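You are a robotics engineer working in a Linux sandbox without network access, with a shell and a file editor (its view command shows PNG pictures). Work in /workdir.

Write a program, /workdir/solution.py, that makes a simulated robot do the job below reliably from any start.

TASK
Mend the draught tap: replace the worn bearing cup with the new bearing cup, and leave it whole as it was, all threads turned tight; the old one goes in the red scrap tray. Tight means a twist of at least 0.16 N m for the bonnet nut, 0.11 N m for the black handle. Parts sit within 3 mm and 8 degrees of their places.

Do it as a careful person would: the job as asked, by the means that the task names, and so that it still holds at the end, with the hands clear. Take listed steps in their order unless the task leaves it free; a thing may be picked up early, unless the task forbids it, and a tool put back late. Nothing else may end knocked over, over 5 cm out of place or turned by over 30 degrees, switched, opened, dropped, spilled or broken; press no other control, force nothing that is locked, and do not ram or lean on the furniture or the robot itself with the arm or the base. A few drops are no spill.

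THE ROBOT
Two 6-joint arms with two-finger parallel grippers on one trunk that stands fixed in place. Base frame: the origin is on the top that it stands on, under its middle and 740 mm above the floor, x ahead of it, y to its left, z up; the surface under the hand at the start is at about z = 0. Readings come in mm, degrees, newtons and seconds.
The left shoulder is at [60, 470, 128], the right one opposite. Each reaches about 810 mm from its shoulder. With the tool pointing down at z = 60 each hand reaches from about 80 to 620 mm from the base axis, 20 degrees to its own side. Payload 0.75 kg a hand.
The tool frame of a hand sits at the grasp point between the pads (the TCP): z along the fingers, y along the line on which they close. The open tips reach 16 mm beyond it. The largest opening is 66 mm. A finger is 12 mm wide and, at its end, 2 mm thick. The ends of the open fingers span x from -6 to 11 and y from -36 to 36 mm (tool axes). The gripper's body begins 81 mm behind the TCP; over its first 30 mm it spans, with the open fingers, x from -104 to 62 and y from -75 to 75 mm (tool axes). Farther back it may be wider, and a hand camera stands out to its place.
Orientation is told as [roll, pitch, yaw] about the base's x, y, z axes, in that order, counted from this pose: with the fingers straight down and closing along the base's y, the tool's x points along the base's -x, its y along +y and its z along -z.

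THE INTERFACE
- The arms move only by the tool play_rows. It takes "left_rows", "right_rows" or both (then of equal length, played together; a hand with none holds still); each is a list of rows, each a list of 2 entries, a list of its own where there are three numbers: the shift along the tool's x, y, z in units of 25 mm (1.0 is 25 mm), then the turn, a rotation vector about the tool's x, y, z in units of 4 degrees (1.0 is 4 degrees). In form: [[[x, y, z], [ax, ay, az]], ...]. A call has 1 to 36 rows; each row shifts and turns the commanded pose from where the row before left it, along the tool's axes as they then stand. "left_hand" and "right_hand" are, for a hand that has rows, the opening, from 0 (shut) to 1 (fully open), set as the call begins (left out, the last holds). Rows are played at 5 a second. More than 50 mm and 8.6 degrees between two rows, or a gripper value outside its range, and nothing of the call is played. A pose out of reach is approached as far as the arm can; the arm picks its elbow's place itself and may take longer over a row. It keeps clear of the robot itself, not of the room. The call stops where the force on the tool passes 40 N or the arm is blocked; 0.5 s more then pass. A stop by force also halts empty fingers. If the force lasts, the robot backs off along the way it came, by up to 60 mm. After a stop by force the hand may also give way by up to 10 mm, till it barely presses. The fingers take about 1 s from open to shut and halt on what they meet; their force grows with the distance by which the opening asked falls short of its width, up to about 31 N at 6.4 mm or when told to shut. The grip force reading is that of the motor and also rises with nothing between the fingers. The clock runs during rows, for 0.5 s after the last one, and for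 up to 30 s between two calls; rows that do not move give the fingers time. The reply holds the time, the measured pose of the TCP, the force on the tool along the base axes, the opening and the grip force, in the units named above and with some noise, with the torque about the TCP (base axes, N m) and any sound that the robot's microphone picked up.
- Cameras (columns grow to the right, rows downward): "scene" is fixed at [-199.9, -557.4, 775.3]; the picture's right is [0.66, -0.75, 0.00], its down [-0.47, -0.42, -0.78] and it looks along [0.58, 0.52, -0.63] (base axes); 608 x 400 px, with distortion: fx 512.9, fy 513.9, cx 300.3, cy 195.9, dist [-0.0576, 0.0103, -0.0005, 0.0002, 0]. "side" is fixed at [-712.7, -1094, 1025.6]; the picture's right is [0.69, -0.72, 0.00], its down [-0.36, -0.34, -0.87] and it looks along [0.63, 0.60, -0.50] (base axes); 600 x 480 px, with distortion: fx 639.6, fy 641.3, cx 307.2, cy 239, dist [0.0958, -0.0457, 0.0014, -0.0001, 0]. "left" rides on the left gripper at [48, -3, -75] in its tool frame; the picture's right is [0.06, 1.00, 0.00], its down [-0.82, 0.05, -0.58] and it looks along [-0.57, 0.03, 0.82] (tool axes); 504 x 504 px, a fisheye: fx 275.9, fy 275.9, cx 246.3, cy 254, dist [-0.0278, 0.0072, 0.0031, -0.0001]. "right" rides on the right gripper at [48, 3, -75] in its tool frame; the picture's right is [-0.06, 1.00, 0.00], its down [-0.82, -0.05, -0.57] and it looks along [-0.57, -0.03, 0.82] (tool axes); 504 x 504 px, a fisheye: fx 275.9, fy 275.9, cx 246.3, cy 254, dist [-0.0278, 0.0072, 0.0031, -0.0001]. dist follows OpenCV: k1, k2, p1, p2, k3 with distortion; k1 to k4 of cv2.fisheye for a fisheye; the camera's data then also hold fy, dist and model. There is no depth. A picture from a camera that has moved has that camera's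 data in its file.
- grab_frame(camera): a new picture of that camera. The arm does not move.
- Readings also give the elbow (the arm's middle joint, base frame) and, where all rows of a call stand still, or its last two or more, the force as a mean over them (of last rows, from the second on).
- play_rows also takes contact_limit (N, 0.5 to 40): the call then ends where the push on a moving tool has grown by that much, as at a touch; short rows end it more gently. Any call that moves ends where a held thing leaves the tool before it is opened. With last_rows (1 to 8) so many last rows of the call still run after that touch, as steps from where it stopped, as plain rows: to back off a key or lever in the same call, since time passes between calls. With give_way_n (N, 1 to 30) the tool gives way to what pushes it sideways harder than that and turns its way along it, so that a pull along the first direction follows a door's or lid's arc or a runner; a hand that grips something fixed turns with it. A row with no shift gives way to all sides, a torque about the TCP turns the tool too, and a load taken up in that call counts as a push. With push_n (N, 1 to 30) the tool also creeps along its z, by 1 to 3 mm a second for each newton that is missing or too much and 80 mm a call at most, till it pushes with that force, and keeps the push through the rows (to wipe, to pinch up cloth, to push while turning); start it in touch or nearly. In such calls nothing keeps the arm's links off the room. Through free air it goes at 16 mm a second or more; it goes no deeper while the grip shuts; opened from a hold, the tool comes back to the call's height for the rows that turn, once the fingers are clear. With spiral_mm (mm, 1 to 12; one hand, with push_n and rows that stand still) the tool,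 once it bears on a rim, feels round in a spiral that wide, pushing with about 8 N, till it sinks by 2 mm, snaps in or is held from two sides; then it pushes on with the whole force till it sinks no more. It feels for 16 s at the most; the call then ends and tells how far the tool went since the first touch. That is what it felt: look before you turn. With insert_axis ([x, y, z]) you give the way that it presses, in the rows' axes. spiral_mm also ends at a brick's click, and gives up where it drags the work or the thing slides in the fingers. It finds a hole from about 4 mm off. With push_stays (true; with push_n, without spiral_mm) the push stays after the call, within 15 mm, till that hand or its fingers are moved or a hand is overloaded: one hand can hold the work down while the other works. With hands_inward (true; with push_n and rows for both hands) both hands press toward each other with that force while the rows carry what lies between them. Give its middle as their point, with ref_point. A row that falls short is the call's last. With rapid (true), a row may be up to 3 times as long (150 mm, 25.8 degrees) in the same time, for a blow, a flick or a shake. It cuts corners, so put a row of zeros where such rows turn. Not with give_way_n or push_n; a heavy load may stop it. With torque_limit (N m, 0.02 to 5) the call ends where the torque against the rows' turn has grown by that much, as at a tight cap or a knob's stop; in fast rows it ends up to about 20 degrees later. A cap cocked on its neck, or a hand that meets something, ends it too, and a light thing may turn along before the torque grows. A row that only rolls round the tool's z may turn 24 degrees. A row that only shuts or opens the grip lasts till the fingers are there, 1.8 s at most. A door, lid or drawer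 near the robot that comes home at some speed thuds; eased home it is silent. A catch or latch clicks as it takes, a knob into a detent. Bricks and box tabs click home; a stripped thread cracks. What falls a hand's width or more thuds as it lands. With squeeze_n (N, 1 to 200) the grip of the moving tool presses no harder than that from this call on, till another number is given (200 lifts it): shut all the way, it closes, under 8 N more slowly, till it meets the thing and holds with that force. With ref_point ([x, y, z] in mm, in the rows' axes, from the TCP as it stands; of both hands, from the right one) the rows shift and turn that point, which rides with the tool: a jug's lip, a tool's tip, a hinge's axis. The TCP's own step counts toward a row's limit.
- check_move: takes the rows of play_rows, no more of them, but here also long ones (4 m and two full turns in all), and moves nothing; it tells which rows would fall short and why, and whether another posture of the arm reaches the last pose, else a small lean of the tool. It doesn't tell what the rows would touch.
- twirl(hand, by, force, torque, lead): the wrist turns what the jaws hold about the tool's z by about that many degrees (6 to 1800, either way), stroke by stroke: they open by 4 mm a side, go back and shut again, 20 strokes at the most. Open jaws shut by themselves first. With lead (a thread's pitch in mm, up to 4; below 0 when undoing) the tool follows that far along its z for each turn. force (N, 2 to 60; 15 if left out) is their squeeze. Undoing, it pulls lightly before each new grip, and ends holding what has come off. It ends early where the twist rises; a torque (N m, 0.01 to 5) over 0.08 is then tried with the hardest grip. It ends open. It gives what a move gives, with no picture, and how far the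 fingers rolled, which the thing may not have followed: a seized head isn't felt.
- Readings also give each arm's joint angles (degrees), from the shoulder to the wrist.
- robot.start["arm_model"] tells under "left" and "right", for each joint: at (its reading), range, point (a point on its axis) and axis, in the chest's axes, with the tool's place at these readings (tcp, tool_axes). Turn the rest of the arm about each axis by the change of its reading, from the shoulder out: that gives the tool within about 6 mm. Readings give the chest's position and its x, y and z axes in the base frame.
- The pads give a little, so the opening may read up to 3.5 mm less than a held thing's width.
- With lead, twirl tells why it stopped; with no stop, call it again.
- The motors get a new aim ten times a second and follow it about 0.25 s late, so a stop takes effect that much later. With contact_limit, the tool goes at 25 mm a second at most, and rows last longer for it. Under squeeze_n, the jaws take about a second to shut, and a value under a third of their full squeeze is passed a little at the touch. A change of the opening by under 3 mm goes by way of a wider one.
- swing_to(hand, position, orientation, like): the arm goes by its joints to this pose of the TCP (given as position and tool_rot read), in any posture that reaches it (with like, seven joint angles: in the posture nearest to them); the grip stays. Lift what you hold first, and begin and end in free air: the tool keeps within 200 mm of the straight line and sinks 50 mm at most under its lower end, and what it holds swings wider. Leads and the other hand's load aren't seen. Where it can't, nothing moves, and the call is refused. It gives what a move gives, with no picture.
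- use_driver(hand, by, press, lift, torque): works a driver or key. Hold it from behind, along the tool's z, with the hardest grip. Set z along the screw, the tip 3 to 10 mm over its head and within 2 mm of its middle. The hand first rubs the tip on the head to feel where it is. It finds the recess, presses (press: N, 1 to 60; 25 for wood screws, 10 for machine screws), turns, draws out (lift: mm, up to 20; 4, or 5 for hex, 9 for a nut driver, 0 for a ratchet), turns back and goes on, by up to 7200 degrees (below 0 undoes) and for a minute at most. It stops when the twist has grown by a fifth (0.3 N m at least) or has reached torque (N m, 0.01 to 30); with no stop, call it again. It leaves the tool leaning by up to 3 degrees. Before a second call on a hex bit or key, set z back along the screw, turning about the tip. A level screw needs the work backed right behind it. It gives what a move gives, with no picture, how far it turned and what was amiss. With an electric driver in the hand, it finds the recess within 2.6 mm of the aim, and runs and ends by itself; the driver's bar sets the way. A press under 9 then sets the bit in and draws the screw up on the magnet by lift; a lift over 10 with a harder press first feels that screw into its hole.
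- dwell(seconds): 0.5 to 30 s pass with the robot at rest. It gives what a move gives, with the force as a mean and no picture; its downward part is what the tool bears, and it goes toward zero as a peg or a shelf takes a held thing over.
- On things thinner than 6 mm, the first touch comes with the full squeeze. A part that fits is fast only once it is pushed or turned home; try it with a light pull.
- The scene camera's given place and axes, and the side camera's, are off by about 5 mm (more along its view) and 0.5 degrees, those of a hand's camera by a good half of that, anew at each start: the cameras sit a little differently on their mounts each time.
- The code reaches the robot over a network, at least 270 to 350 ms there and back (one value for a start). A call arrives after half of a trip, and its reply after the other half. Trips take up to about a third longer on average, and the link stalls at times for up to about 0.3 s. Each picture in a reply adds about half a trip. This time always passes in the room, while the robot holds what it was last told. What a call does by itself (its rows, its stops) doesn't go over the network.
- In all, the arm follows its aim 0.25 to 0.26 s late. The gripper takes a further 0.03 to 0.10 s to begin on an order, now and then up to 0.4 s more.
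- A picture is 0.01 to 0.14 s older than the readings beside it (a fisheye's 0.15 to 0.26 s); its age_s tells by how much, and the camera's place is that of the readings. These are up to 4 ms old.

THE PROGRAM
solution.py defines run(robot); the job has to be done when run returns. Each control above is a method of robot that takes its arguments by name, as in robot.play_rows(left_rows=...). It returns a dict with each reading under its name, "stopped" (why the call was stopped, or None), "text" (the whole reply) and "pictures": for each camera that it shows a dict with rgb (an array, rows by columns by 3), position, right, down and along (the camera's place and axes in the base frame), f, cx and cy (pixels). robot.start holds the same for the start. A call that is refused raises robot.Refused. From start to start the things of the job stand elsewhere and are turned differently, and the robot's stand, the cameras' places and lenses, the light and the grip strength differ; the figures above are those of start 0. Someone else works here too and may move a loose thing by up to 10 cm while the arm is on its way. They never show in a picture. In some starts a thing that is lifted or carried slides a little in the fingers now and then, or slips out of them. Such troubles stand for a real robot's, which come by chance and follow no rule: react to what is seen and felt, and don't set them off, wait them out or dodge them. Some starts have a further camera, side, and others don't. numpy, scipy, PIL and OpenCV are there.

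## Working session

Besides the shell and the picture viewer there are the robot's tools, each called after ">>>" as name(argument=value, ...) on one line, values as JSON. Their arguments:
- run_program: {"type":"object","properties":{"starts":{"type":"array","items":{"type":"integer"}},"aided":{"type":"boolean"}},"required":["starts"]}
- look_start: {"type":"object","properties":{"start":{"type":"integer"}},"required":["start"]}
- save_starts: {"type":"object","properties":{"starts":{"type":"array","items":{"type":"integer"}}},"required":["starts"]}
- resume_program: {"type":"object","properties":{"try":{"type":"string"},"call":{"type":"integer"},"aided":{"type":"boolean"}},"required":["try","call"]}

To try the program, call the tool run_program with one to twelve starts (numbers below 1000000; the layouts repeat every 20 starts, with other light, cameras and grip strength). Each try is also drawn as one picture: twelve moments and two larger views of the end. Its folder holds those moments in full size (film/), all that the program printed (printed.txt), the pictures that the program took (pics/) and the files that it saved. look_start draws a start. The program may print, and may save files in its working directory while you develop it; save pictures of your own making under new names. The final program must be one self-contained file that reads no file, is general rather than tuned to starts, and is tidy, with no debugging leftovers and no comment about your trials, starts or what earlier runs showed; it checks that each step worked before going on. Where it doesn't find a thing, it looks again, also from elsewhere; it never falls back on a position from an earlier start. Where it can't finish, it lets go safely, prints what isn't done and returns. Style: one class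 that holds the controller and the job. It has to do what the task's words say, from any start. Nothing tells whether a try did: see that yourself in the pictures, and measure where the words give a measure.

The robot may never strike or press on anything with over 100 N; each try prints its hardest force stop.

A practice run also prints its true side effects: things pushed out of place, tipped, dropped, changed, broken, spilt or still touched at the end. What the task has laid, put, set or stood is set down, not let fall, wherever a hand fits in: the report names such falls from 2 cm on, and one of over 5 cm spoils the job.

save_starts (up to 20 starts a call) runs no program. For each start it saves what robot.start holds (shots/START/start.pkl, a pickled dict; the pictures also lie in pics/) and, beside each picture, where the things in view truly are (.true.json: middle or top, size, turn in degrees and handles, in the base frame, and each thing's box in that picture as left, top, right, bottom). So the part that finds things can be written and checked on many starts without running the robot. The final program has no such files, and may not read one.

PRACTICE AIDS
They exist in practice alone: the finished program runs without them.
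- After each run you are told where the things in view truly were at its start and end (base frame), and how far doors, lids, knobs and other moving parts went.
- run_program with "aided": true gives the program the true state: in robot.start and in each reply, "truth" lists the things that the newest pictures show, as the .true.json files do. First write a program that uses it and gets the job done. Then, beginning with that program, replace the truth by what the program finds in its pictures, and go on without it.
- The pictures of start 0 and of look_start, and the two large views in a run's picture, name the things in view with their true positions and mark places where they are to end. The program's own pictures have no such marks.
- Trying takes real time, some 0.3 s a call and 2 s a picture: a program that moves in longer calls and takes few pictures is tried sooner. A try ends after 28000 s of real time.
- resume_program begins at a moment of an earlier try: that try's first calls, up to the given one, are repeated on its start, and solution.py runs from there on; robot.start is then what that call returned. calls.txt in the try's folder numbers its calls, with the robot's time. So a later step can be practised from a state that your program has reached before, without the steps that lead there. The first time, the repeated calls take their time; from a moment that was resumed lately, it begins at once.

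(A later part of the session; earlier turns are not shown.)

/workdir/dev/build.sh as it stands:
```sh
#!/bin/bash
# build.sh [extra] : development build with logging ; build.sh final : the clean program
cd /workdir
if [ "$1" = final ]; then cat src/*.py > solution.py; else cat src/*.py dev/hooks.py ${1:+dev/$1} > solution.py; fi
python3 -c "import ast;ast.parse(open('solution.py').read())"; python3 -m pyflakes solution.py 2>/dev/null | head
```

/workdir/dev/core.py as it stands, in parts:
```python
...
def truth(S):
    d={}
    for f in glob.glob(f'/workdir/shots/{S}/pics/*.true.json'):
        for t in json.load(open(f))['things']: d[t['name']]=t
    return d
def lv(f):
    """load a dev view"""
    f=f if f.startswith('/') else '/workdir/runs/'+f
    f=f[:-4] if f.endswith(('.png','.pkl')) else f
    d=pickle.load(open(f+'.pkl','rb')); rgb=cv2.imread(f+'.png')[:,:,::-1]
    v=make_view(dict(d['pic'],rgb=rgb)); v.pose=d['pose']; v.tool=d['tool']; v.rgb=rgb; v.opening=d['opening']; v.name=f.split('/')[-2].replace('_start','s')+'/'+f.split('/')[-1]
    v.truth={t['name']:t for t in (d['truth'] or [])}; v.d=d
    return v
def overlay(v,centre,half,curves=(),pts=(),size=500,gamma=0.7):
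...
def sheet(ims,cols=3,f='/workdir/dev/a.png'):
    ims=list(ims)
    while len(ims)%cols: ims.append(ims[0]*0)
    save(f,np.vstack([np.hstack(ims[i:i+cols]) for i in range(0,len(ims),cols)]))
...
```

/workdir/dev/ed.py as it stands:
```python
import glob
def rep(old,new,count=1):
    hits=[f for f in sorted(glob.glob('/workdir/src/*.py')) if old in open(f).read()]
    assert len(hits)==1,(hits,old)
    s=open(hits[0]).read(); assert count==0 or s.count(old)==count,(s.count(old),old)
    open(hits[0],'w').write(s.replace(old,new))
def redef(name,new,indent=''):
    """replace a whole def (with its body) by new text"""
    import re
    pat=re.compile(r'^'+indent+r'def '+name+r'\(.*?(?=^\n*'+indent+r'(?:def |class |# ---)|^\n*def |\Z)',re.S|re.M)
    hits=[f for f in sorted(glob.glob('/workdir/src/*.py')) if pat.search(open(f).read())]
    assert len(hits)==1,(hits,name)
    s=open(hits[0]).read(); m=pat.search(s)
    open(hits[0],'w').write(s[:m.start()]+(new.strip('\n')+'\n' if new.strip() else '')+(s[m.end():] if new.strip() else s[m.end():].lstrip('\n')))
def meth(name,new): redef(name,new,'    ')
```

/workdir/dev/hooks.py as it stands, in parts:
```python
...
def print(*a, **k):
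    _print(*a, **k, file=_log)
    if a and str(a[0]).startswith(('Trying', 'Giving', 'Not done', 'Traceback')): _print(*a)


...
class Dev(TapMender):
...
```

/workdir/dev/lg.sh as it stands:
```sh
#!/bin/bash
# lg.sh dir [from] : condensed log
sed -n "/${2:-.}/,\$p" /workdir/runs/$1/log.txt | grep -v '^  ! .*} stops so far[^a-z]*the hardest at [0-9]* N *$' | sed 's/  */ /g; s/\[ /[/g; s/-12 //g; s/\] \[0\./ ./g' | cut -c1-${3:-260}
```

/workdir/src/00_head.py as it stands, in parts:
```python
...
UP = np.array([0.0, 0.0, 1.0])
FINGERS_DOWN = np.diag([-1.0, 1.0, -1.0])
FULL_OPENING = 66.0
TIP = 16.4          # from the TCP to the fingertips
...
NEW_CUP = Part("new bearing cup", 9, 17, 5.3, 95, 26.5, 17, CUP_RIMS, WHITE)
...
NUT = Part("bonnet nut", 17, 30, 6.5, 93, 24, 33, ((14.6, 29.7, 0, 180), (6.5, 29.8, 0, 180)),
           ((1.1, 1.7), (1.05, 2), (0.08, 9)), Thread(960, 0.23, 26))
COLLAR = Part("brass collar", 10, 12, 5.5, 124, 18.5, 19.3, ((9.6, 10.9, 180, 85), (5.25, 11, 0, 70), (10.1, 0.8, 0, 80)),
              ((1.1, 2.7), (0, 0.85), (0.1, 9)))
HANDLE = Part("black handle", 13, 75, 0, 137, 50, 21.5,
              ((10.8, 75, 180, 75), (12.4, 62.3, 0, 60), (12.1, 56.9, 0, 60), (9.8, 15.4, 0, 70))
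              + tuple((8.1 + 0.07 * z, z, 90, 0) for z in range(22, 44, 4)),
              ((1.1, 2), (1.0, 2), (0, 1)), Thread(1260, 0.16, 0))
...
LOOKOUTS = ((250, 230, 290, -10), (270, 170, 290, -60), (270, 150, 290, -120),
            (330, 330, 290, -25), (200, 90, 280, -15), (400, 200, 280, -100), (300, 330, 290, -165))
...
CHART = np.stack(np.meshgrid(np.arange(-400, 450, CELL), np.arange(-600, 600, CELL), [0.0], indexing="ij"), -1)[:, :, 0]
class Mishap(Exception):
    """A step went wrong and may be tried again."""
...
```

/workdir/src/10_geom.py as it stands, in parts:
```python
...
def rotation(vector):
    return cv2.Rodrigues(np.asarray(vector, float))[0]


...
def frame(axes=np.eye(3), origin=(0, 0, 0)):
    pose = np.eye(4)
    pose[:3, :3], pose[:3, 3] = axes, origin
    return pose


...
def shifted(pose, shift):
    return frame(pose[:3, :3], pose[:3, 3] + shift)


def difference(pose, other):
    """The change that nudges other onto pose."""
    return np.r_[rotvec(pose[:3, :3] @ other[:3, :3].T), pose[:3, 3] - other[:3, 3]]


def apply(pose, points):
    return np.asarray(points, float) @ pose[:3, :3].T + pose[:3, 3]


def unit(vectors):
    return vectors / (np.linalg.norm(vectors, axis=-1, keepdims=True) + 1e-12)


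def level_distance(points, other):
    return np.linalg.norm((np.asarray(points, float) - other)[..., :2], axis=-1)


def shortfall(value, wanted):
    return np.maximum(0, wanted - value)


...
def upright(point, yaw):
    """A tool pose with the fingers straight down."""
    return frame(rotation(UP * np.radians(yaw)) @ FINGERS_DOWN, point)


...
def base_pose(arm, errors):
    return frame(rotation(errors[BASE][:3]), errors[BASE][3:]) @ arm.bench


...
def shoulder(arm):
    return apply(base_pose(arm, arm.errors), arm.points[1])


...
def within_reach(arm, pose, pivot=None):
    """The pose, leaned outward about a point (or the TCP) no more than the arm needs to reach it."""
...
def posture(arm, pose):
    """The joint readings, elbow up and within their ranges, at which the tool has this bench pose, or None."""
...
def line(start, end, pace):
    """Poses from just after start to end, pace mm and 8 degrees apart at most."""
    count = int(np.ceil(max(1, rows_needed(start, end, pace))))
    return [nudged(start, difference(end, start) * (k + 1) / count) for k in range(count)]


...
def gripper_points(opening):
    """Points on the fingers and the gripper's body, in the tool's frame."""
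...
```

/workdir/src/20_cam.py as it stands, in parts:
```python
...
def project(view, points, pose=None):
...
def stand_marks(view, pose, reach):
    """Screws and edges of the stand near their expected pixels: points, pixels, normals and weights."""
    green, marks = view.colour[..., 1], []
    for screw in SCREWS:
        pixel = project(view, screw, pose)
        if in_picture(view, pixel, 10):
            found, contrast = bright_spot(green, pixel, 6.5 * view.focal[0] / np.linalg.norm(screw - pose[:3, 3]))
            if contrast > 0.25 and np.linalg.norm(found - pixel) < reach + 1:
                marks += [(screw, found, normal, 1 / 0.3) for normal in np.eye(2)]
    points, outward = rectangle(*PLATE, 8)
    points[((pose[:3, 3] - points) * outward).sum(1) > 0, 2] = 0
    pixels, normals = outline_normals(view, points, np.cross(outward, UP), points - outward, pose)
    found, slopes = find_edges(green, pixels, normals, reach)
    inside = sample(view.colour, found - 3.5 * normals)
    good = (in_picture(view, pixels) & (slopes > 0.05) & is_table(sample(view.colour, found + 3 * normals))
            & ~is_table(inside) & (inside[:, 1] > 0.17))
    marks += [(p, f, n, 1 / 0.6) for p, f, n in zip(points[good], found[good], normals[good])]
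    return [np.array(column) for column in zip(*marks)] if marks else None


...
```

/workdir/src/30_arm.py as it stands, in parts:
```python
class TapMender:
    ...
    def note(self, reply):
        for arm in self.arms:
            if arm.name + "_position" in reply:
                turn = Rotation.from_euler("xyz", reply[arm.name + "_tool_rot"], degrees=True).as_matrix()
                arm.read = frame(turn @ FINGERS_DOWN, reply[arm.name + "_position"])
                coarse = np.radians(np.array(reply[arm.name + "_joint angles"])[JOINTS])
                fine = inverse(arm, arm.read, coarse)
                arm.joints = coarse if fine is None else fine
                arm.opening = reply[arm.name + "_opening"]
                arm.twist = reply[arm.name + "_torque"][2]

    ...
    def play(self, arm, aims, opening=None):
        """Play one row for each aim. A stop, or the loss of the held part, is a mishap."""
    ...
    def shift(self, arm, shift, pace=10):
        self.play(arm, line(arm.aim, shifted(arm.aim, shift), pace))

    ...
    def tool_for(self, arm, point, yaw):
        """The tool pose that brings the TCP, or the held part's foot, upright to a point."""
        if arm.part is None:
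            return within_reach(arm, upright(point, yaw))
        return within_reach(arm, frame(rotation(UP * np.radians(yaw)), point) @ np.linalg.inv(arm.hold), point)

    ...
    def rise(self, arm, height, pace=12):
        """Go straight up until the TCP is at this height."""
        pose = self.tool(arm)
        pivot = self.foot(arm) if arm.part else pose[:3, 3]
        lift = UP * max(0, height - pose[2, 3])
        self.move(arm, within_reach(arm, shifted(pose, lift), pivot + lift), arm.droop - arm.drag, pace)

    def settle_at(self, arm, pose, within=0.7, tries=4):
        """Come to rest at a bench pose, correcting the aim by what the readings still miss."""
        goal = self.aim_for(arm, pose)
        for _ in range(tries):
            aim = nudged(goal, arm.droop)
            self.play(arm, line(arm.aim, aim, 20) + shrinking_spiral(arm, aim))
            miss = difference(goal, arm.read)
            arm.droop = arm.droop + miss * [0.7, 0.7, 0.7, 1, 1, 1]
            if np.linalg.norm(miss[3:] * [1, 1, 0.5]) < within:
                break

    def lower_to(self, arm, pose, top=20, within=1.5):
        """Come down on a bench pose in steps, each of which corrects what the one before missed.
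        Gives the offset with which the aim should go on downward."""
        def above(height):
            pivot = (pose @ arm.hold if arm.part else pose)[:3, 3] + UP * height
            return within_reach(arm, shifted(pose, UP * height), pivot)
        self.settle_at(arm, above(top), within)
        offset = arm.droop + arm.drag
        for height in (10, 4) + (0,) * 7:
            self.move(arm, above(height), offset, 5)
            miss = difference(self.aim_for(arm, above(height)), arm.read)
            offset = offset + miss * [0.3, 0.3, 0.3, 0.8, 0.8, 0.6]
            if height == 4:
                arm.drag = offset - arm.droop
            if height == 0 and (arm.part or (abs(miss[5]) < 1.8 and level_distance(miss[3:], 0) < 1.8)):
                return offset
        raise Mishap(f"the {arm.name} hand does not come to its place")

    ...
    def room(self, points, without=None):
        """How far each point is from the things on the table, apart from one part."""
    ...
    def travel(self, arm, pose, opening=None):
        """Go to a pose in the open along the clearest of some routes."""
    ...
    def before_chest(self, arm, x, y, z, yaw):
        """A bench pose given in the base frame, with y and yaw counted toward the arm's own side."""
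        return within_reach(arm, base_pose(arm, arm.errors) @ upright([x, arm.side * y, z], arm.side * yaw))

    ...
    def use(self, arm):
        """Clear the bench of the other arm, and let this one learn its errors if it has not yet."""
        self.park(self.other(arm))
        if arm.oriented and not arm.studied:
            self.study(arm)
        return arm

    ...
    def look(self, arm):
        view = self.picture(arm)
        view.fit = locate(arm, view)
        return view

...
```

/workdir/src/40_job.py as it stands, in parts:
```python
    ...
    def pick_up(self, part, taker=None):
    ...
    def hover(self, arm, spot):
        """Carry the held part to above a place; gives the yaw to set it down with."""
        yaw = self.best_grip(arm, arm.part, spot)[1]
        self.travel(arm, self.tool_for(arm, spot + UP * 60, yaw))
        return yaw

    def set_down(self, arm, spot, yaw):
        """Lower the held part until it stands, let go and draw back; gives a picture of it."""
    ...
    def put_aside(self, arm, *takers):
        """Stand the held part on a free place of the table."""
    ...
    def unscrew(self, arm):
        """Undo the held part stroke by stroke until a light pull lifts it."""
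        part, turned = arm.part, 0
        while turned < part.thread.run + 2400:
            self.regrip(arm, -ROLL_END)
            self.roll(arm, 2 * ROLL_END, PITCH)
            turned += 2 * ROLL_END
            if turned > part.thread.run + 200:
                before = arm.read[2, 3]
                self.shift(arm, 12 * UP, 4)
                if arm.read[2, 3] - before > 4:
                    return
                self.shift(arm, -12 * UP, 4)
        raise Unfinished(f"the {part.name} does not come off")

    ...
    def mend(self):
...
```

```bash
cd /workdir/dev; cat > y2.py <<'E'


TILT = 40


def leaning(part, middle, yaw, tilt):
    axes = rotation(UP * np.radians(yaw)) @ rotation([0, np.radians(tilt), 0]) @ FINGERS_DOWN
    return frame(axes, middle) @ frame(origin=[-3, 0, min(part.radius - 3.5, 10) - TIP])


def stance(self, arm, part, pose):
    joints = posture(arm, pose)
    if joints is None: return -np.inf
    local = gripper_points(2 * part.radius + 28)
    local = np.vstack([local, local[:72] - 30 * UP])
    gap, low = self.room(apply(pose, local), part), local[:, 2] > -25
    return min(gap[~low].min(), 30) + 0.5 * min(gap[low].min(), 12) - 2 * abs(joints[5]) - 50 * shortfall(joints[4], 0.8) - 50 * shortfall(joints[2], 0.8)


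def wide_spot(self, arm, part):
    base = base_pose(arm, arm.errors)[:3, 3]
    span = level_distance(CHART, shoulder(arm))
    cost = (np.abs(level_distance(CHART, 0) - 150) * 0.3 + 3 * shortfall(self.room(CHART, part), 130) + 2 * shortfall(self.from_paper, 200) + 4 * shortfall(level_distance(CHART, base), 200)
            + 4 * (shortfall(480, span) + shortfall(span, 300)))
    return CHART[np.unravel_index(cost.argmin(), cost.shape)]


def quarter(s, arm, part, middle, axis, spot):
    lying = abs(axis[2]) < 0.5
    bearing = np.degrees(np.arctan2(axis[1], axis[0]))
    ways = [(bearing, TILT), (bearing + 180, -TILT)] if lying else list(itertools.product(range(0, 360, 30), (TILT, -TILT)))
    yaw, tilt = max(ways, key=lambda w: stance(s, arm, part, leaning(part, middle, *w)))
    pose = leaning(part, middle, yaw, tilt)
    print('quarter', part.name, middle, axis, yaw, tilt, stance(s, arm, part, pose))
    s.travel(arm, shifted(pose, 60 * UP), opening=2 * part.radius + 28)
    s.stackname.append('tilted'); s.look(arm)
    s.lower_to(arm, pose); v = s.look(arm); s.stackname.pop()
    t = s.T[part.name]; print('   true centre in tool', apply(np.linalg.inv(v.tool), np.r_[np.array(t['centre'][:2]) - s.origin, t['centre'][2]]), 'expected', apply(np.linalg.inv(v.tool), middle))
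    s.play(arm, [arm.aim], opening=0); print('   open', arm.opening)
    tool = s.tool(arm)
    up = np.array([1, 1, 1]) * (UP @ tool[:3, :3]) * [-1, 0, 1]; up = unit(up)
    height = part.height / 2 if lying else min(part.radius, 11.3 if part is HANDLE else 99)
    arm.part, arm.hold = part, frame(np.transpose([np.cross([0, 1, 0], up), [0, 1, 0], up]), apply(np.linalg.inv(tool), middle) * [1, 0, 1] - up * height)
    own_axis = axis @ tool[:3, :3]
    s.rise(arm, 75)
    yaw = max(range(-180, 180, 15), key=lambda y: min(stance(s, arm, part, leaning(part, spot + UP * height, y, t)) for t in (TILT, -TILT)))
    s.travel(arm, s.tool_for(arm, spot + UP * 40, yaw))
    s.stackname.append('turned'); s.set_down(arm, spot, yaw); s.stackname.pop()
    axis = s.tool(arm)[:3, :3] @ own_axis
    axis = unit(axis * ([0, 0, 1] if lying else [1, 1, 0]))
    t = s.T[part.name]
    print('   now', s.places[part], axis, np.array(t['centre'][:2]) - s.origin, t)
    s.places[part] = np.r_[np.array(t['centre'][:2]) - s.origin, 0]
    return s.places[part] + UP * height, axis


def photos(s, arm, part, middle, axis, tag):
    s.stackname.append(tag + '_' + part.name.split()[-1] + '_%d' % np.degrees(np.arctan2(axis[1], axis[0])))
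    home = np.degrees(np.arctan2(*(middle - shoulder(arm))[1::-1]))
    for yaw in (home - 70, home, home + 70):
        s.travel(arm, within_reach(arm, upright(middle * [1, 1, 0] + UP * (part.grip + 75), yaw)), opening=FULL_OPENING)
        s.look(arm)
    s.stackname.append('far' + s.stackname[-1])
    for place in LOOKOUTS[:3]:
        s.travel(arm, s.before_chest(arm, *place)); s.look(arm)
    s.stackname.pop(); s.stackname.pop()


def run(robot):
    s = Dev(robot)
    try:
        s.steps = s.steps[:3]
        s.mend()
        arm = s.work
        s.put_aside(s.pick_up(NEW_CUP), arm)
        s.use(arm)
        for part in (NEW_CUP, NUT, HANDLE, COLLAR):
            spot = wide_spot(s, arm, part); print('spot', spot)
            s.pick_up(part, arm); s.set_down(arm, spot, s.hover(arm, spot))
            middle, axis = s.places[part] + UP * part.height / 2, UP
            if part is HANDLE:
                middle, axis = quarter(s, arm, part, middle, axis, spot); photos(s, arm, part, middle, axis, 'lying')
                middle, axis = quarter(s, arm, part, middle, axis, spot)
            else:
                photos(s, arm, part, middle, axis, 'up')
                middle, axis = quarter(s, arm, part, middle, axis, spot); photos(s, arm, part, middle, axis, 'lying')
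                middle, axis = quarter(s, arm, part, middle, -axis, spot); photos(s, arm, part, middle, axis, 'head')
                if part is not COLLAR:
                    middle, axis = quarter(s, arm, part, middle, -UP, spot); photos(s, arm, part, middle, axis, 'lying')
                    middle, axis = quarter(s, arm, part, middle, axis, spot)
            s.put_aside(s.pick_up(part, arm))
    except Exception: print(traceback.format_exc())
E
python3 - <<'E'
from ed import *
rep("""                before = arm.read[2, 3]
                self.shift(arm, 12 * UP, 4)
                if arm.read[2, 3] - before > 4:
                    return
                self.shift(arm, -12 * UP, 4)
""","""                aim, before = arm.aim, arm.read[2, 3]
                while arm.aim[2, 3] < aim[2, 3] + 22 and arm.force[2] > -10:
                    self.shift(arm, 6 * UP, 3)
                    if arm.read[2, 3] > before + 5:
                        return
                self.play(arm, line(arm.aim, aim, 4))
""")
rep("""                arm.twist = reply""","""                arm.force = np.array(reply[arm.name + "_force"])
                arm.twist = reply""")
rep("""            offset = offset + miss * [0.3, 0.3, 0.3, 0.8, 0.8, 0.6]
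""","""            offset = offset + miss * [0.3, 0.3, 0.3, 0.8, 0.8, 0.6] * (1 if height else 0.7)
""")
rep("(abs(miss[5]) < 1.8 and level_distance(miss[3:], 0) < 1.8)","(abs(miss[5]) < 2 and level_distance(miss[3:], 0) < 2.5)")
rep("""            miss = difference(goal, arm.read)
            arm.droop""","""            miss = difference(goal, arm.read)
            if miss[5] < -4 and arm.force[2] > 11:
                raise Mishap(f"the {arm.name} hand meets something on its way down")
            arm.droop""")
E
grep -h 'settle_at' ../runs/026*/trace.txt | python3 -c "
import sys,re
import numpy as np
F=np.array([[float(x) for x in re.search(r'F \[(.*?)\]',l).group(1).split(',')] for l in sys.stdin]); print(len(F),np.sort(F[:,2])[-8:])"; grep -h '/rise' ../runs/026*/trace.txt | python3 -c "
import sys,re
import numpy as np
F=np.array([[float(x) for x in re.search(r'F \[(.*?)\]',l).group(1).split(',')] for l in sys.stdin]); print(len(F),np.sort(F[:,2])[:12])"; ./build.sh y2.py
```

```text
427 [ 1.9  1.9  2.   2.   2.3  3.3 14.6 26. ]
210 [-5.6 -4.7 -4.6 -4.6 -4.5 -4.2 -4.1 -4.1 -4.1 -4.  -3.9 -3.9]
```

>>> run_program(starts=[27,45], aided=true)

```text
start 27: the program ran to its end; ended at 369 s after 152 calls; force stops 0; side effects: none; picture: runs/027_start27/film.png
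truly, at the start (base frame, mm): new bearing cup middle [235.0, -132.0, 9.0], turned -117.0 degrees; brass collar middle [345.0, 70.0, 130.0], turned -90.0 degrees; bonnet nut middle [345.0, 70.0, 109.0], turned -90.0 degrees; black handle middle [345.0, 70.0, 174.0], turned -90.0 degrees; tap scrap top [335.0, -89.0, 4.0], turned 80.0 degrees; red scrap tray middle [335.0, -89.0, 14.0], turned 80.0 degrees; peg board middle [345.0, 320.0, 16.0], turned -90.0 degrees; leaflet middle [608.0, -234.0, 133.0], turned -80.0 degrees
truly, at the end (base frame, mm): ball lever middle [345.0, 70.0, 111.0], turned -87.0 degrees; new bearing cup middle [41.0, 47.0, 9.0], turned -60.0 degrees; friction washer middle [345.0, 70.0, 116.0], turned -86.0 degrees; brass collar middle [200.0, 108.0, 6.0], turned 60.0 degrees; bonnet nut middle [201.0, 32.0, 16.0], turned -40.0 degrees; black handle middle [236.0, 173.0, 38.0], turned -44.0 degrees; worn bearing cup middle [345.0, 70.0, 104.0], turned -86.0 degrees; tap scrap top [335.0, -89.0, 4.0], turned 80.0 degrees; peg board middle [345.0, 320.0, 16.0], turned -90.0 degrees; red scrap tray middle [335.0, -89.0, 14.0], turned 80.0 degrees; leaflet middle [608.0, -234.0, 133.0], turned -80.0 degrees
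Traceback (most recent call last):
  File "solution.py", line 1685, in run
    s.put_aside(s.pick_up(NEW_CUP), arm)
    ~~~~~~~~~~~^^^^^^^^^^^^^^^^^^^^^^^^^
  File "solution.py", line 1592, in g
    try: return f(self, *a, **k)
                ~^^^^^^^^^^^^^^^
  File "solution.py", line 1170, in put_aside
    yaw = self.hover(arm, spot)
  File "solution.py", line 1152, in hover
    self.travel(arm, self.tool_for(arm, spot + UP * 60, yaw))
    ~~~~~~~~~~~^^^^^^^^^^^^^^^^^^^^^^^^^^^^^^^^^^^^^^^^^^^^^^
  File "solution.py", line 1592, in g
    try: return f(self, *a, **k)
                ~^^^^^^^^^^^^^^^
  File "solution.py", line 928, in travel
    self.play(arm, line(arm.aim, aims[0], 45) + aims[1:], opening)
    ~~~~~~~~~^^^^^^^^^^^^^^^^^^^^^^^^^^^^^^^^^^^^^^^^^^^^^^^^^^^^^
  File "solution.py", line 801, in play
    raise Mishap(f"the {part.name} left the fingers")
<run_path>.Mishap: the new bearing cup left the fingers

start 45: the program ran to its end; ended at 1570 s after 710 calls; force stops 0; side effects: none; picture: runs/027_start45/film.png
truly, at the start (base frame, mm): new bearing cup middle [141.0, -136.0, 9.0], turned 158.0 degrees; brass collar middle [245.0, -30.0, 130.0], turned -90.0 degrees; bonnet nut middle [245.0, -30.0, 109.0], turned -90.0 degrees; black handle middle [245.0, -30.0, 174.0], turned -90.0 degrees; tap scrap top [275.0, -191.0, 4.0], turned 84.0 degrees; peg board middle [245.0, 220.0, 16.0], turned -90.0 degrees; red scrap tray middle [275.0, -191.0, 14.0], turned 84.0 degrees; leaflet middle [560.0, -202.0, 133.0], turned -88.0 degrees
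truly, at the end (base frame, mm): ball lever middle [245.0, -30.0, 111.0], turned -87.0 degrees; new bearing cup middle [147.0, -133.0, 9.0], turned 164.0 degrees; friction washer middle [245.0, -30.0, 115.0], turned -87.0 degrees; brass collar middle [-131.0, -228.0, 6.0], turned -60.0 degrees; bonnet nut middle [20.0, -197.0, 16.0], turned -6.0 degrees; black handle middle [162.0, -207.0, 38.0], turned -78.0 degrees; worn bearing cup middle [245.0, -30.0, 103.0], turned -86.0 degrees; tap scrap top [275.0, -191.0, 4.0], turned 84.0 degrees; peg board middle [245.0, 220.0, 16.0], turned -90.0 degrees; red scrap tray middle [275.0, -191.0, 14.0], turned 84.0 degrees
Traceback (most recent call last):
  File "solution.py", line 1696, in run
    middle, axis = quarter(s, arm, part, middle, axis, spot); photos(s, arm, part, middle, axis, 'lying')
                   ~~~~~~~^^^^^^^^^^^^^^^^^^^^^^^^^^^^^^^^^^
  File "solution.py", line 1647, in quarter
    s.lower_to(arm, pose); v = s.look(arm); s.stackname.pop()
    ~~~~~~~~~~^^^^^^^^^^^
  File "solution.py", line 1592, in g
    try: return f(self, *a, **k)
                ~^^^^^^^^^^^^^^^
  File "solution.py", line 1560, in lower_to
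    o = TapMender.lower_to(self, arm, pose, *a, **k)
  File "solution.py", line 874, in lower_to
    raise Mishap(f"the {arm.name} hand does not come to its place")
<run_path>.Mishap: the right hand does not come to its place
```

```bash
cd /workdir; dev/lg.sh 027_start27 'pick_up' | head -12; sed 's/  */ /g; s/\[ /[/g' runs/027_start27/trace.txt | tail -4 | cut -c1-150;  dev/lg.sh 027_start45 'spot' 200 | grep 'quarter \|now\|true centre\|^ open\|feel\|spot\| ! '; sed 's/  */ /g; s/\[ /[/g' runs/027_start45/trace.txt | tail -11 | cut -c1-200
```

```text
 pick_up [139 t=331] new bearing cup
 close_in [139 t=331] new bearing cup [-109.2 -199.6 0. ] None
 find new bearing cup near [-109.2 -199.6 0. ] -> [-110.4 -201.8 -0.1] true [-110. -202. 0.]
 lower n=6 [-110.9 -200.2 26.5] miss [-0.1 -0.3 0.1 0.9 0.3 -0.6] droop [0.3 -1.3 8.4] drag [0.1 0.6 -5.8] lean 11.5
 find new bearing cup near [-110.4 -201.8 -0.1] -> [-110.7 -201.4 -0.3] true [-110. -202. 0.]
 grip new bearing cup open 16.9 force 33.0 hold [6.3 0. 26.9] crept [0.7 -1.4 0.2]
 held new bearing cup sup 0.86 exp [6.3 0. 26.9] fit [5.5 0.1 27. ] tilt -1.7 true [5.8 1.1 26.7] tilt 2
 put_aside [151 t=360] left left
 ! [152 t=369.2] {} heard: thud stopped in row 29 (left hand): the held thing left the tool; the commanded pose is now the measured one
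 at [-133.7 171.5 99.4] open 0.0 ff 24.4 F [1.1, -0.9, -0.1] T [0.02, -0.02, 0.0] {'name': 'new bearing cup', 'centre': [41.0, 47.0, 9.0], 'size': [18.0, 18.0, 17.0], 'yaw': -60.0, 'tilt': 0, 'foot_top_z': [0.0, 17.0]}
Traceback (most recent call last):
 File "solution.py", line 1685, in run
147 close_in/lower_to l n=1 tool [-111.8 -200.6 27.1] aim-read [1.3 -0.4 2. ] rot [-0.7 0.3 0.1] op 46.3 F [-3.5, 12.1, -0.6] q [73.7 59.3 32.8 0.1 77
149 pick_up/close_in l n=1 tool [-111.1 -202. 27.3] aim-read [0.6 1. 1.8] rot [-0.2 0.4 0.1] op 16.9 F [1.1, -5.2, 3.5] q [73.7 59.2 33. 0.2 76.5 -3.3
150 pick_up/rise l n=5 tool [-111.4 -202.2 67.1] aim-read [0.3 -0.8 18.6] rot [-1.7 -0. 0.5] op 16.9 F [2.1, -7.6, -2.1] q [73.7 55.4 33.2 0.1 77.8 -3
152 put_aside/travel l n=29 tool [-133.7 171.5 99.4] aim-read [-0.7 1.6 -3.4] rot [0.7 0.5 0.8] op 0.0 F [1.1, -0.9, -0.1] q [57.9 -17.2 134.6 -2.4 51
spot [-375. -200. 0.]
 feel n=6 [-375.2 -200. 6.7] -> [-376.9 -198. 0.2] F [0.3, -0.6, 10.6]
quarter new bearing cup [-376.9 -198. 8.5 . 0. 1.] 180 40 35.06999594113494
 true centre in tool [2.8 -2.5 9.1] expected [2.5 -0.5 9.5]
 open 16.9
 feel n=6 [-373.1 -198. 7. ] -> [-374.1 -198. 0.7] F [2.2, 0.9, 7.2]
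 now [-374.1 -198. 0. ] [1. -0. 0.] [-373. -197.] {'name': 'new bearing cup', 'centre': [-128.0, -227.0, 9.0], 'size': [18.0, 18.0, 17.0], 'yaw': -91.0, 'tilt': 90, 'foot_top_z': [-3.0, 21.0]}
quarter new bearing cup [-373. -197. 9.] [-1. 0. -0.] 179.72717951183918 40 35.07008718243228
 true centre in tool [4. -0.7 10.9] expected [4. -0.7 10.9]
 open 16.8
 feel n=5 [-374.1 -199.2 7.3] -> [-376. -198.9 1.3] F [-1.8, 2.0, 3.7]
 now [-376. -198.9 0. ] [-0. -0. 1.] [-375. -197.] {'name': 'new bearing cup', 'centre': [-130.0, -227.0, 10.0], 'size': [18.0, 18.0, 17.0], 'yaw': -148.0, 'tilt': 170, 'foot_top_z': [-1.0, 20.0]}
quarter new bearing cup [-375. -197. 8.5] [-0. -0. -1.] 180 40 35.06778007851405
 true centre in tool [4.9 -1. 10.2] expected [3.9 -1. 11.3]
 open 16.8
 feel n=5 [-374.2 -197.8 8.3] -> [-376.2 -197.3 1.9] F [-1.1, 2.5, 3.4]
 now [-376.2 -197.3 0. ] [-1. 0. -0.] [-373. -195.] {'name': 'new bearing cup', 'centre': [-128.0, -225.0, 9.0], 'size': [18.0, 18.0, 17.0], 'yaw': -91.0, 'tilt': 90, 'foot_top_z': [-3.0, 21.0]}
quarter new bearing cup [-373. -195. 9.] [-1. 0. -0.] 179.35799287078217 40 35.06991721106142
 true centre in tool [3.3 -0.6 10.6] expected [3.3 -0.6 10.6]
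 open 16.8
 feel n=5 [-373.8 -199.7 6.5] -> [-375.2 -199.4 0.8] F [-1.1, 1.0, 3.5]
 now [-375.2 -199.4 0. ] [-0. 0. 1.] [-373. -198.] {'name': 'new bearing cup', 'centre': [-128.0, -228.0, 9.0], 'size': [18.0, 18.0, 17.0], 'yaw': -31.0, 'tilt': 0, 'foot_top_z': [0.0, 17.0]}
 feel n=5 [-98.9 -104.7 7.2] -> [-98.7 -103.7 1.5] F [0.7, 2.9, 6.3]
spot [-375. -200. 0.]
 feel n=5 [-376.5 -201.2 6.7] -> [-376. -200.5 2.1] F [-0.8, -1.3, 10.1]
quarter bonnet nut [-376. -200.5 15.  . 0. 1.] 180 40 35.07634850683702
 true centre in tool [3.8 -2.1 5.4] expected [3.2 -0.6 6.2]
 open 33.1
 feel n=5 [-375. -200.6 7.2] -> [-377.4 -200.2 2.1] F [0.0, 0.9, 5.6]
 now [-377.4 -200.2 0. ] [1. -0. 0.] [-374. -200.] {'name': 'bonnet nut', 'centre': [-129.0, -230.0, 17.0], 'size': [34.0, 34.0, 31.0], 'yaw': 89.0, 'tilt': 90, 'foot_top_z': [-6.0, 40.0]}
quarter bonnet nut [-374. -200. 17.] [-1. 0. -0.] 179.6925637276288 40 35.072729300012476
 true centre in tool [5. -0.4 7.9] expected [5. -0.4 7.9]
 open 32.7
 feel n=7 [-374.9 -200.1 6.8] -> [-376.4 -197.2 -0.4] F [-1.0, 0.4, 9.0]
 now [-376.4 -197.2 -0. ] [-0. 0. 1.] [-374. -196.] {'name': 'bonnet nut', 'centre': [-129.0, -226.0, 16.0], 'size': [34.0, 34.0, 31.0], 'yaw': 153.0, 'tilt': 180, 'foot_top_z': [0.0, 31.0]}
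quarter bonnet nut [-374. -196. 15.] [-0. -0. -1.] 180 40 35.05716536330246
 true centre in tool [4.3 0.5 5.5] expected [3.6 0.5 6.3]
 open 32.9
 feel n=5 [-374.8 -199.2 6.7] -> [-376.5 -199.1 1.4] F [-1.1, 2.7, 3.7]
 now [-376.5 -199.1 0. ] [-1. 0. -0.] [-369. -199.] {'name': 'bonnet nut', 'centre': [-124.0, -229.0, 17.0], 'size': [34.0, 34.0, 31.0], 'yaw': 89.0, 'tilt': 90, 'foot_top_z': [-5.0, 39.0]}
quarter bonnet nut [-369. -199. 17.] [-1. 0. -0.] 179.3201103581976 40 35.07107559556355
 true centre in tool [4.5 -1. 6.4] expected [4.5 -1. 6.4]
 open 32.5
 feel n=7 [-374.7 -198.4 6.6] -> [-376.2 -197.3 -1.1] F [-2.1, 2.9, 6.5]
 now [-376.2 -197.3 -0. ] [-0. -0. 1.] [-373. -196.] {'name': 'bonnet nut', 'centre': [-128.0, -226.0, 16.0], 'size': [34.0, 34.0, 31.0], 'yaw': 23.0, 'tilt': 0, 'foot_top_z': [0.0, 31.0]}
 feel n=5 [-224.3 -169.5 7.4] -> [-224.8 -168.9 1.4] F [0.4, -1.2, 8.7]
spot [-375. -200. 0.]
 feel n=6 [-375.7 -200.4 7.5] -> [-377.7 -197.7 1.6] F [-0.2, 0.6, 7.9]
quarter black handle [-377.7 -197.7 37.5 . 0. 1.] 180 40 35.018233206218504
 true centre in tool [4.7 -0.8 5.1] expected [3.8 -1.2 5.1]
 open 20.0
 feel n=6 [-374.8 -200.2 6.6] -> [-376.3 -198.6 1.6] F [-1.4, 0.5, 8.9]
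 now [-376.3 -198.6 0. ] [1. -0. 0.] [-374. -197.] {'name': 'black handle', 'centre': [-129.0, -227.0, 12.0], 'size': [26.0, 26.0, 75.0], 'yaw': 0.0, 'tilt': 88, 'foot_top_z': [-2.0, 26.0]}
quarter black handle [-374. -197. 11.3] [1. -0. 0.] 178.95067652377568 -40 31.2285394310614
 true centre in tool [2.6 2.4 7.3] expected [3.1 2.4 7.8]
 open 20.1
 feel n=5 [-375.9 -200.8 7.1] -> [-376.4 -200.2 2.5] F [-0.7, -1.0, 7.1]
 now [-376.4 -200.2 0.  . 0. 1.] [-382. -200.] {'name': 'black handle', 'centre': [-137.0, -230.0, 38.0], 'size': [26.0, 26.0, 75.0], 'yaw': -2.0, 'tilt': 0, 'foot_top_z': [0.0, 75.0]}
 feel n=6 [-83.5 -180.3 7.7] -> [-82.7 -178. 0.3] F [1.2, -0.7, 7.1]
spot [-375. -200. 0.]
 feel n=6 [-376.2 -200.5 6.9] -> [-376.5 -200.4 2.9] F [0.3, -1.6, 12.0]
quarter brass collar [-376.5 -200.4 6.  . 0. 1.] 180 40 35.09020384155565
 middle, axis = quarter(s, arm, part, middle, axis, spot); photos(s, arm, part, middle, axis, 'lying')
699 travel r n=23 tool [-386.6 -200.6 74.3] aim-read [-1.9 1.2 5.7] rot [0.2 1.1 -0.3] op 48.0 F [0.1, 0.3, 3.0] q [143.2 17.8 105.9 -22. 91.6 -29.9]
701 lower_to/settle_at r n=17 tool [-385.1 -200.1 31.3] aim-read [-3.4 0.7 8.7] rot [0.4 1.4 0.1] op 48.0 F [0.1, 0.7, 0.1] q [142.9 22.9 107.8 -22.1 85.5 -27.2]
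702 tilted/lower_to r n=3 tool [-386.1 -201.5 22.5] aim-read [-1.9 -1.5 4.1] rot [-0.1 1. 0.3] op 48.0 F [-0.5, 0.8, 1.9] q [142.9 23.8 108.2 -21.7 84. -26.8]
703 tilted/lower_to r n=2 tool [-385.7 -202.1 15.9] aim-read [-1.5 -0.1 4.2] rot [0.1 0.8 0.1] op 48.0 F [-1.5, 0.3, 4.5] q [142.9 24.5 108.6 -21.7 82.9 -26.7]
704 tilted/lower_to r n=1 tool [-385.8 -202. 15.6] aim-read [-0.9 1.2 0.3] rot [0. 1.1 0.1] op 47.8 F [0.5, -4.6, 14.0] q [143.1 24.8 108.5 -22. 83.2 -26.3]
705 tilted/lower_to r n=1 tool [-385.8 -202. 15.5] aim-read [-0.5 2.1 -1.3] rot [0. 1.2 0. ] op 47.7 F [-1.5, -5.2, 18.8] q [143.1 24.9 108.4 -22. 83.3 -26.2]
706 tilted/lower_to r n=1 tool [-385.8 -202. 15.5] aim-read [-0.2 3. -2.9] rot [0.1 1.3 0. ] op 47.7 F [-0.5, -4.9, 21.4] q [143.1 24.9 108.4 -22. 83.3 -26.2]
707 tilted/lower_to r n=1 tool [-385.8 -201.9 15.5] aim-read [0.2 3.8 -4.5] rot [0.1 1.3 -0. ] op 47.7 F [-0.8, -7.4, 24.6] q [143.1 24.9 108.4 -22. 83.3 -26.3]
708 tilted/lower_to r n=1 tool [-385.8 -201.9 15.4] aim-read [0.6 4.6 -6.1] rot [0.1 1.4 -0.1] op 47.7 F [-0.1, -8.3, 28.1] q [143.1 25. 108.4 -22. 83.4 -26.2]
709 tilted/lower_to r n=1 tool [-385.9 -201.9 15.4] aim-read [1.1 5.4 -7.7] rot [0.1 1.5 -0.1] op 47.7 F [-3.5, -7.2, 29.5] q [143.1 25. 108.3 -22. 83.4 -26.2]
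710 tilted/lower_to r n=1 tool [-385.8 -201.9 15.4] aim-read [1.5 6.3 -9.3] rot [0.1 1.5 -0.2] op 47.7 F [-0.4, -10.6, 34.6] q [143.2 24.9 108.4 -22.1 83.3 -26.2]
```

```bash
cd /workdir/dev; cat > r3.py <<'E'
from core import *
import re
ims=[]
N={'cup':'new bearing cup','nut':'bonnet nut','handle':'black handle','collar':'brass collar'}
def tmid(v,name):
    t=v.truth.get(name); return t and np.r_[np.array(t['centre'][:2])-v.d['origin'],t['centre'][2]]
if __name__=='__main__':
  for f in sorted(glob.glob('/workdir/runs/027_start45/v*_r_[ulh]*_*.pkl')):
    m=re.search(r'_(up|lying|head)_(\w+?)_',f)
    if not m: continue
    v=lv(f); t=tmid(v,N[m.group(2)]); v.name=v.name[7:]
    ims.append(overlay(v,project(v,t),{'cup':35,'collar':35,'nut':50,'handle':90}[m.group(2)],size=235))
  sheet(ims,6)
E
python3 r3.py
```

```text
/workdir/dev/core.py:23: RuntimeWarning: invalid value encountered in cast
  c=np.round(centre).astype(int); S=size/(2*half)
/workdir/dev/core.py:24: RuntimeWarning: overflow encountered in scalar subtract
  M=np.array([[S,0,-(c[0]-half)*S],[0,S,-(c[1]-half)*S]],float)
```

View /workdir/dev/a.png

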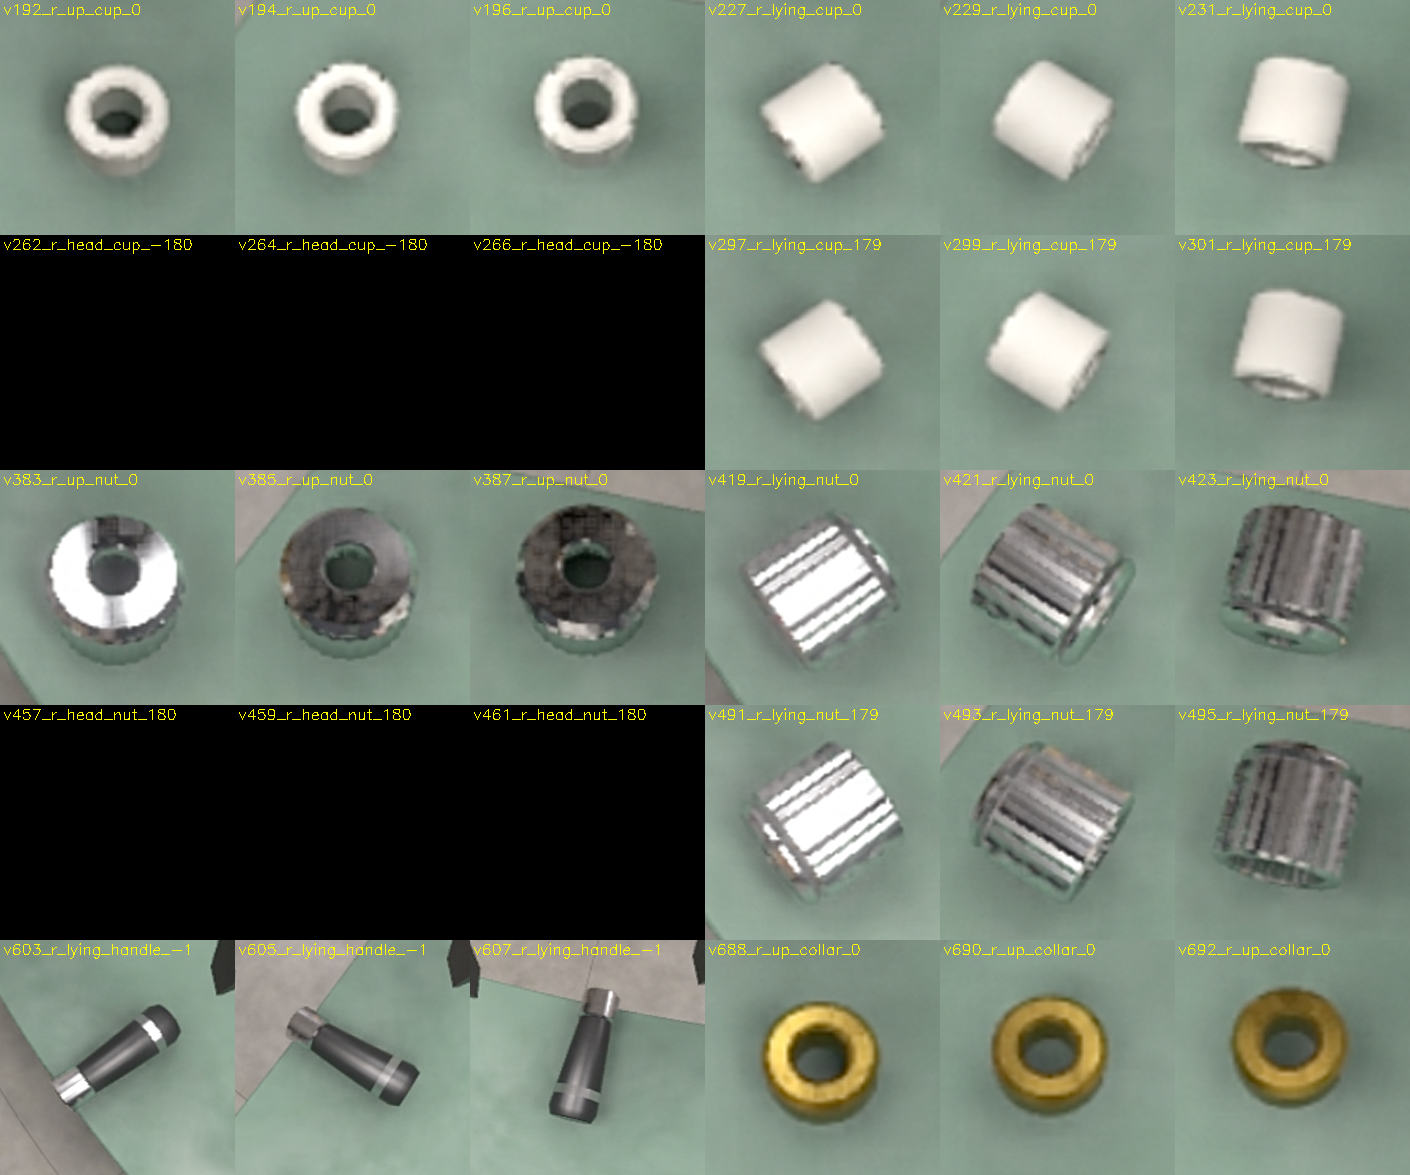

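```bash
cd /workdir/dev; cat > r4.py <<'E'
from r3 import *
ims=[]
for f in sorted(glob.glob('/workdir/runs/027_start45/v*_r_head*.pkl'))+sorted(glob.glob('/workdir/runs/027_start45/v*_r_far*.pkl'))[3:27]:
    m=re.search(r'(up|lying|head)_(\w+?)_',f)
    v=lv(f); t=v.d['places'][N[m.group(2)]]+[0,0,10]; v.name=v.name[7:]
    ims.append(overlay(v,project(v,t),{'cup':35,'collar':35,'nut':50,'handle':90}[m.group(2)],size=235))
sheet(ims,6)
E
python3 r4.py
```

```text
(no output)
```

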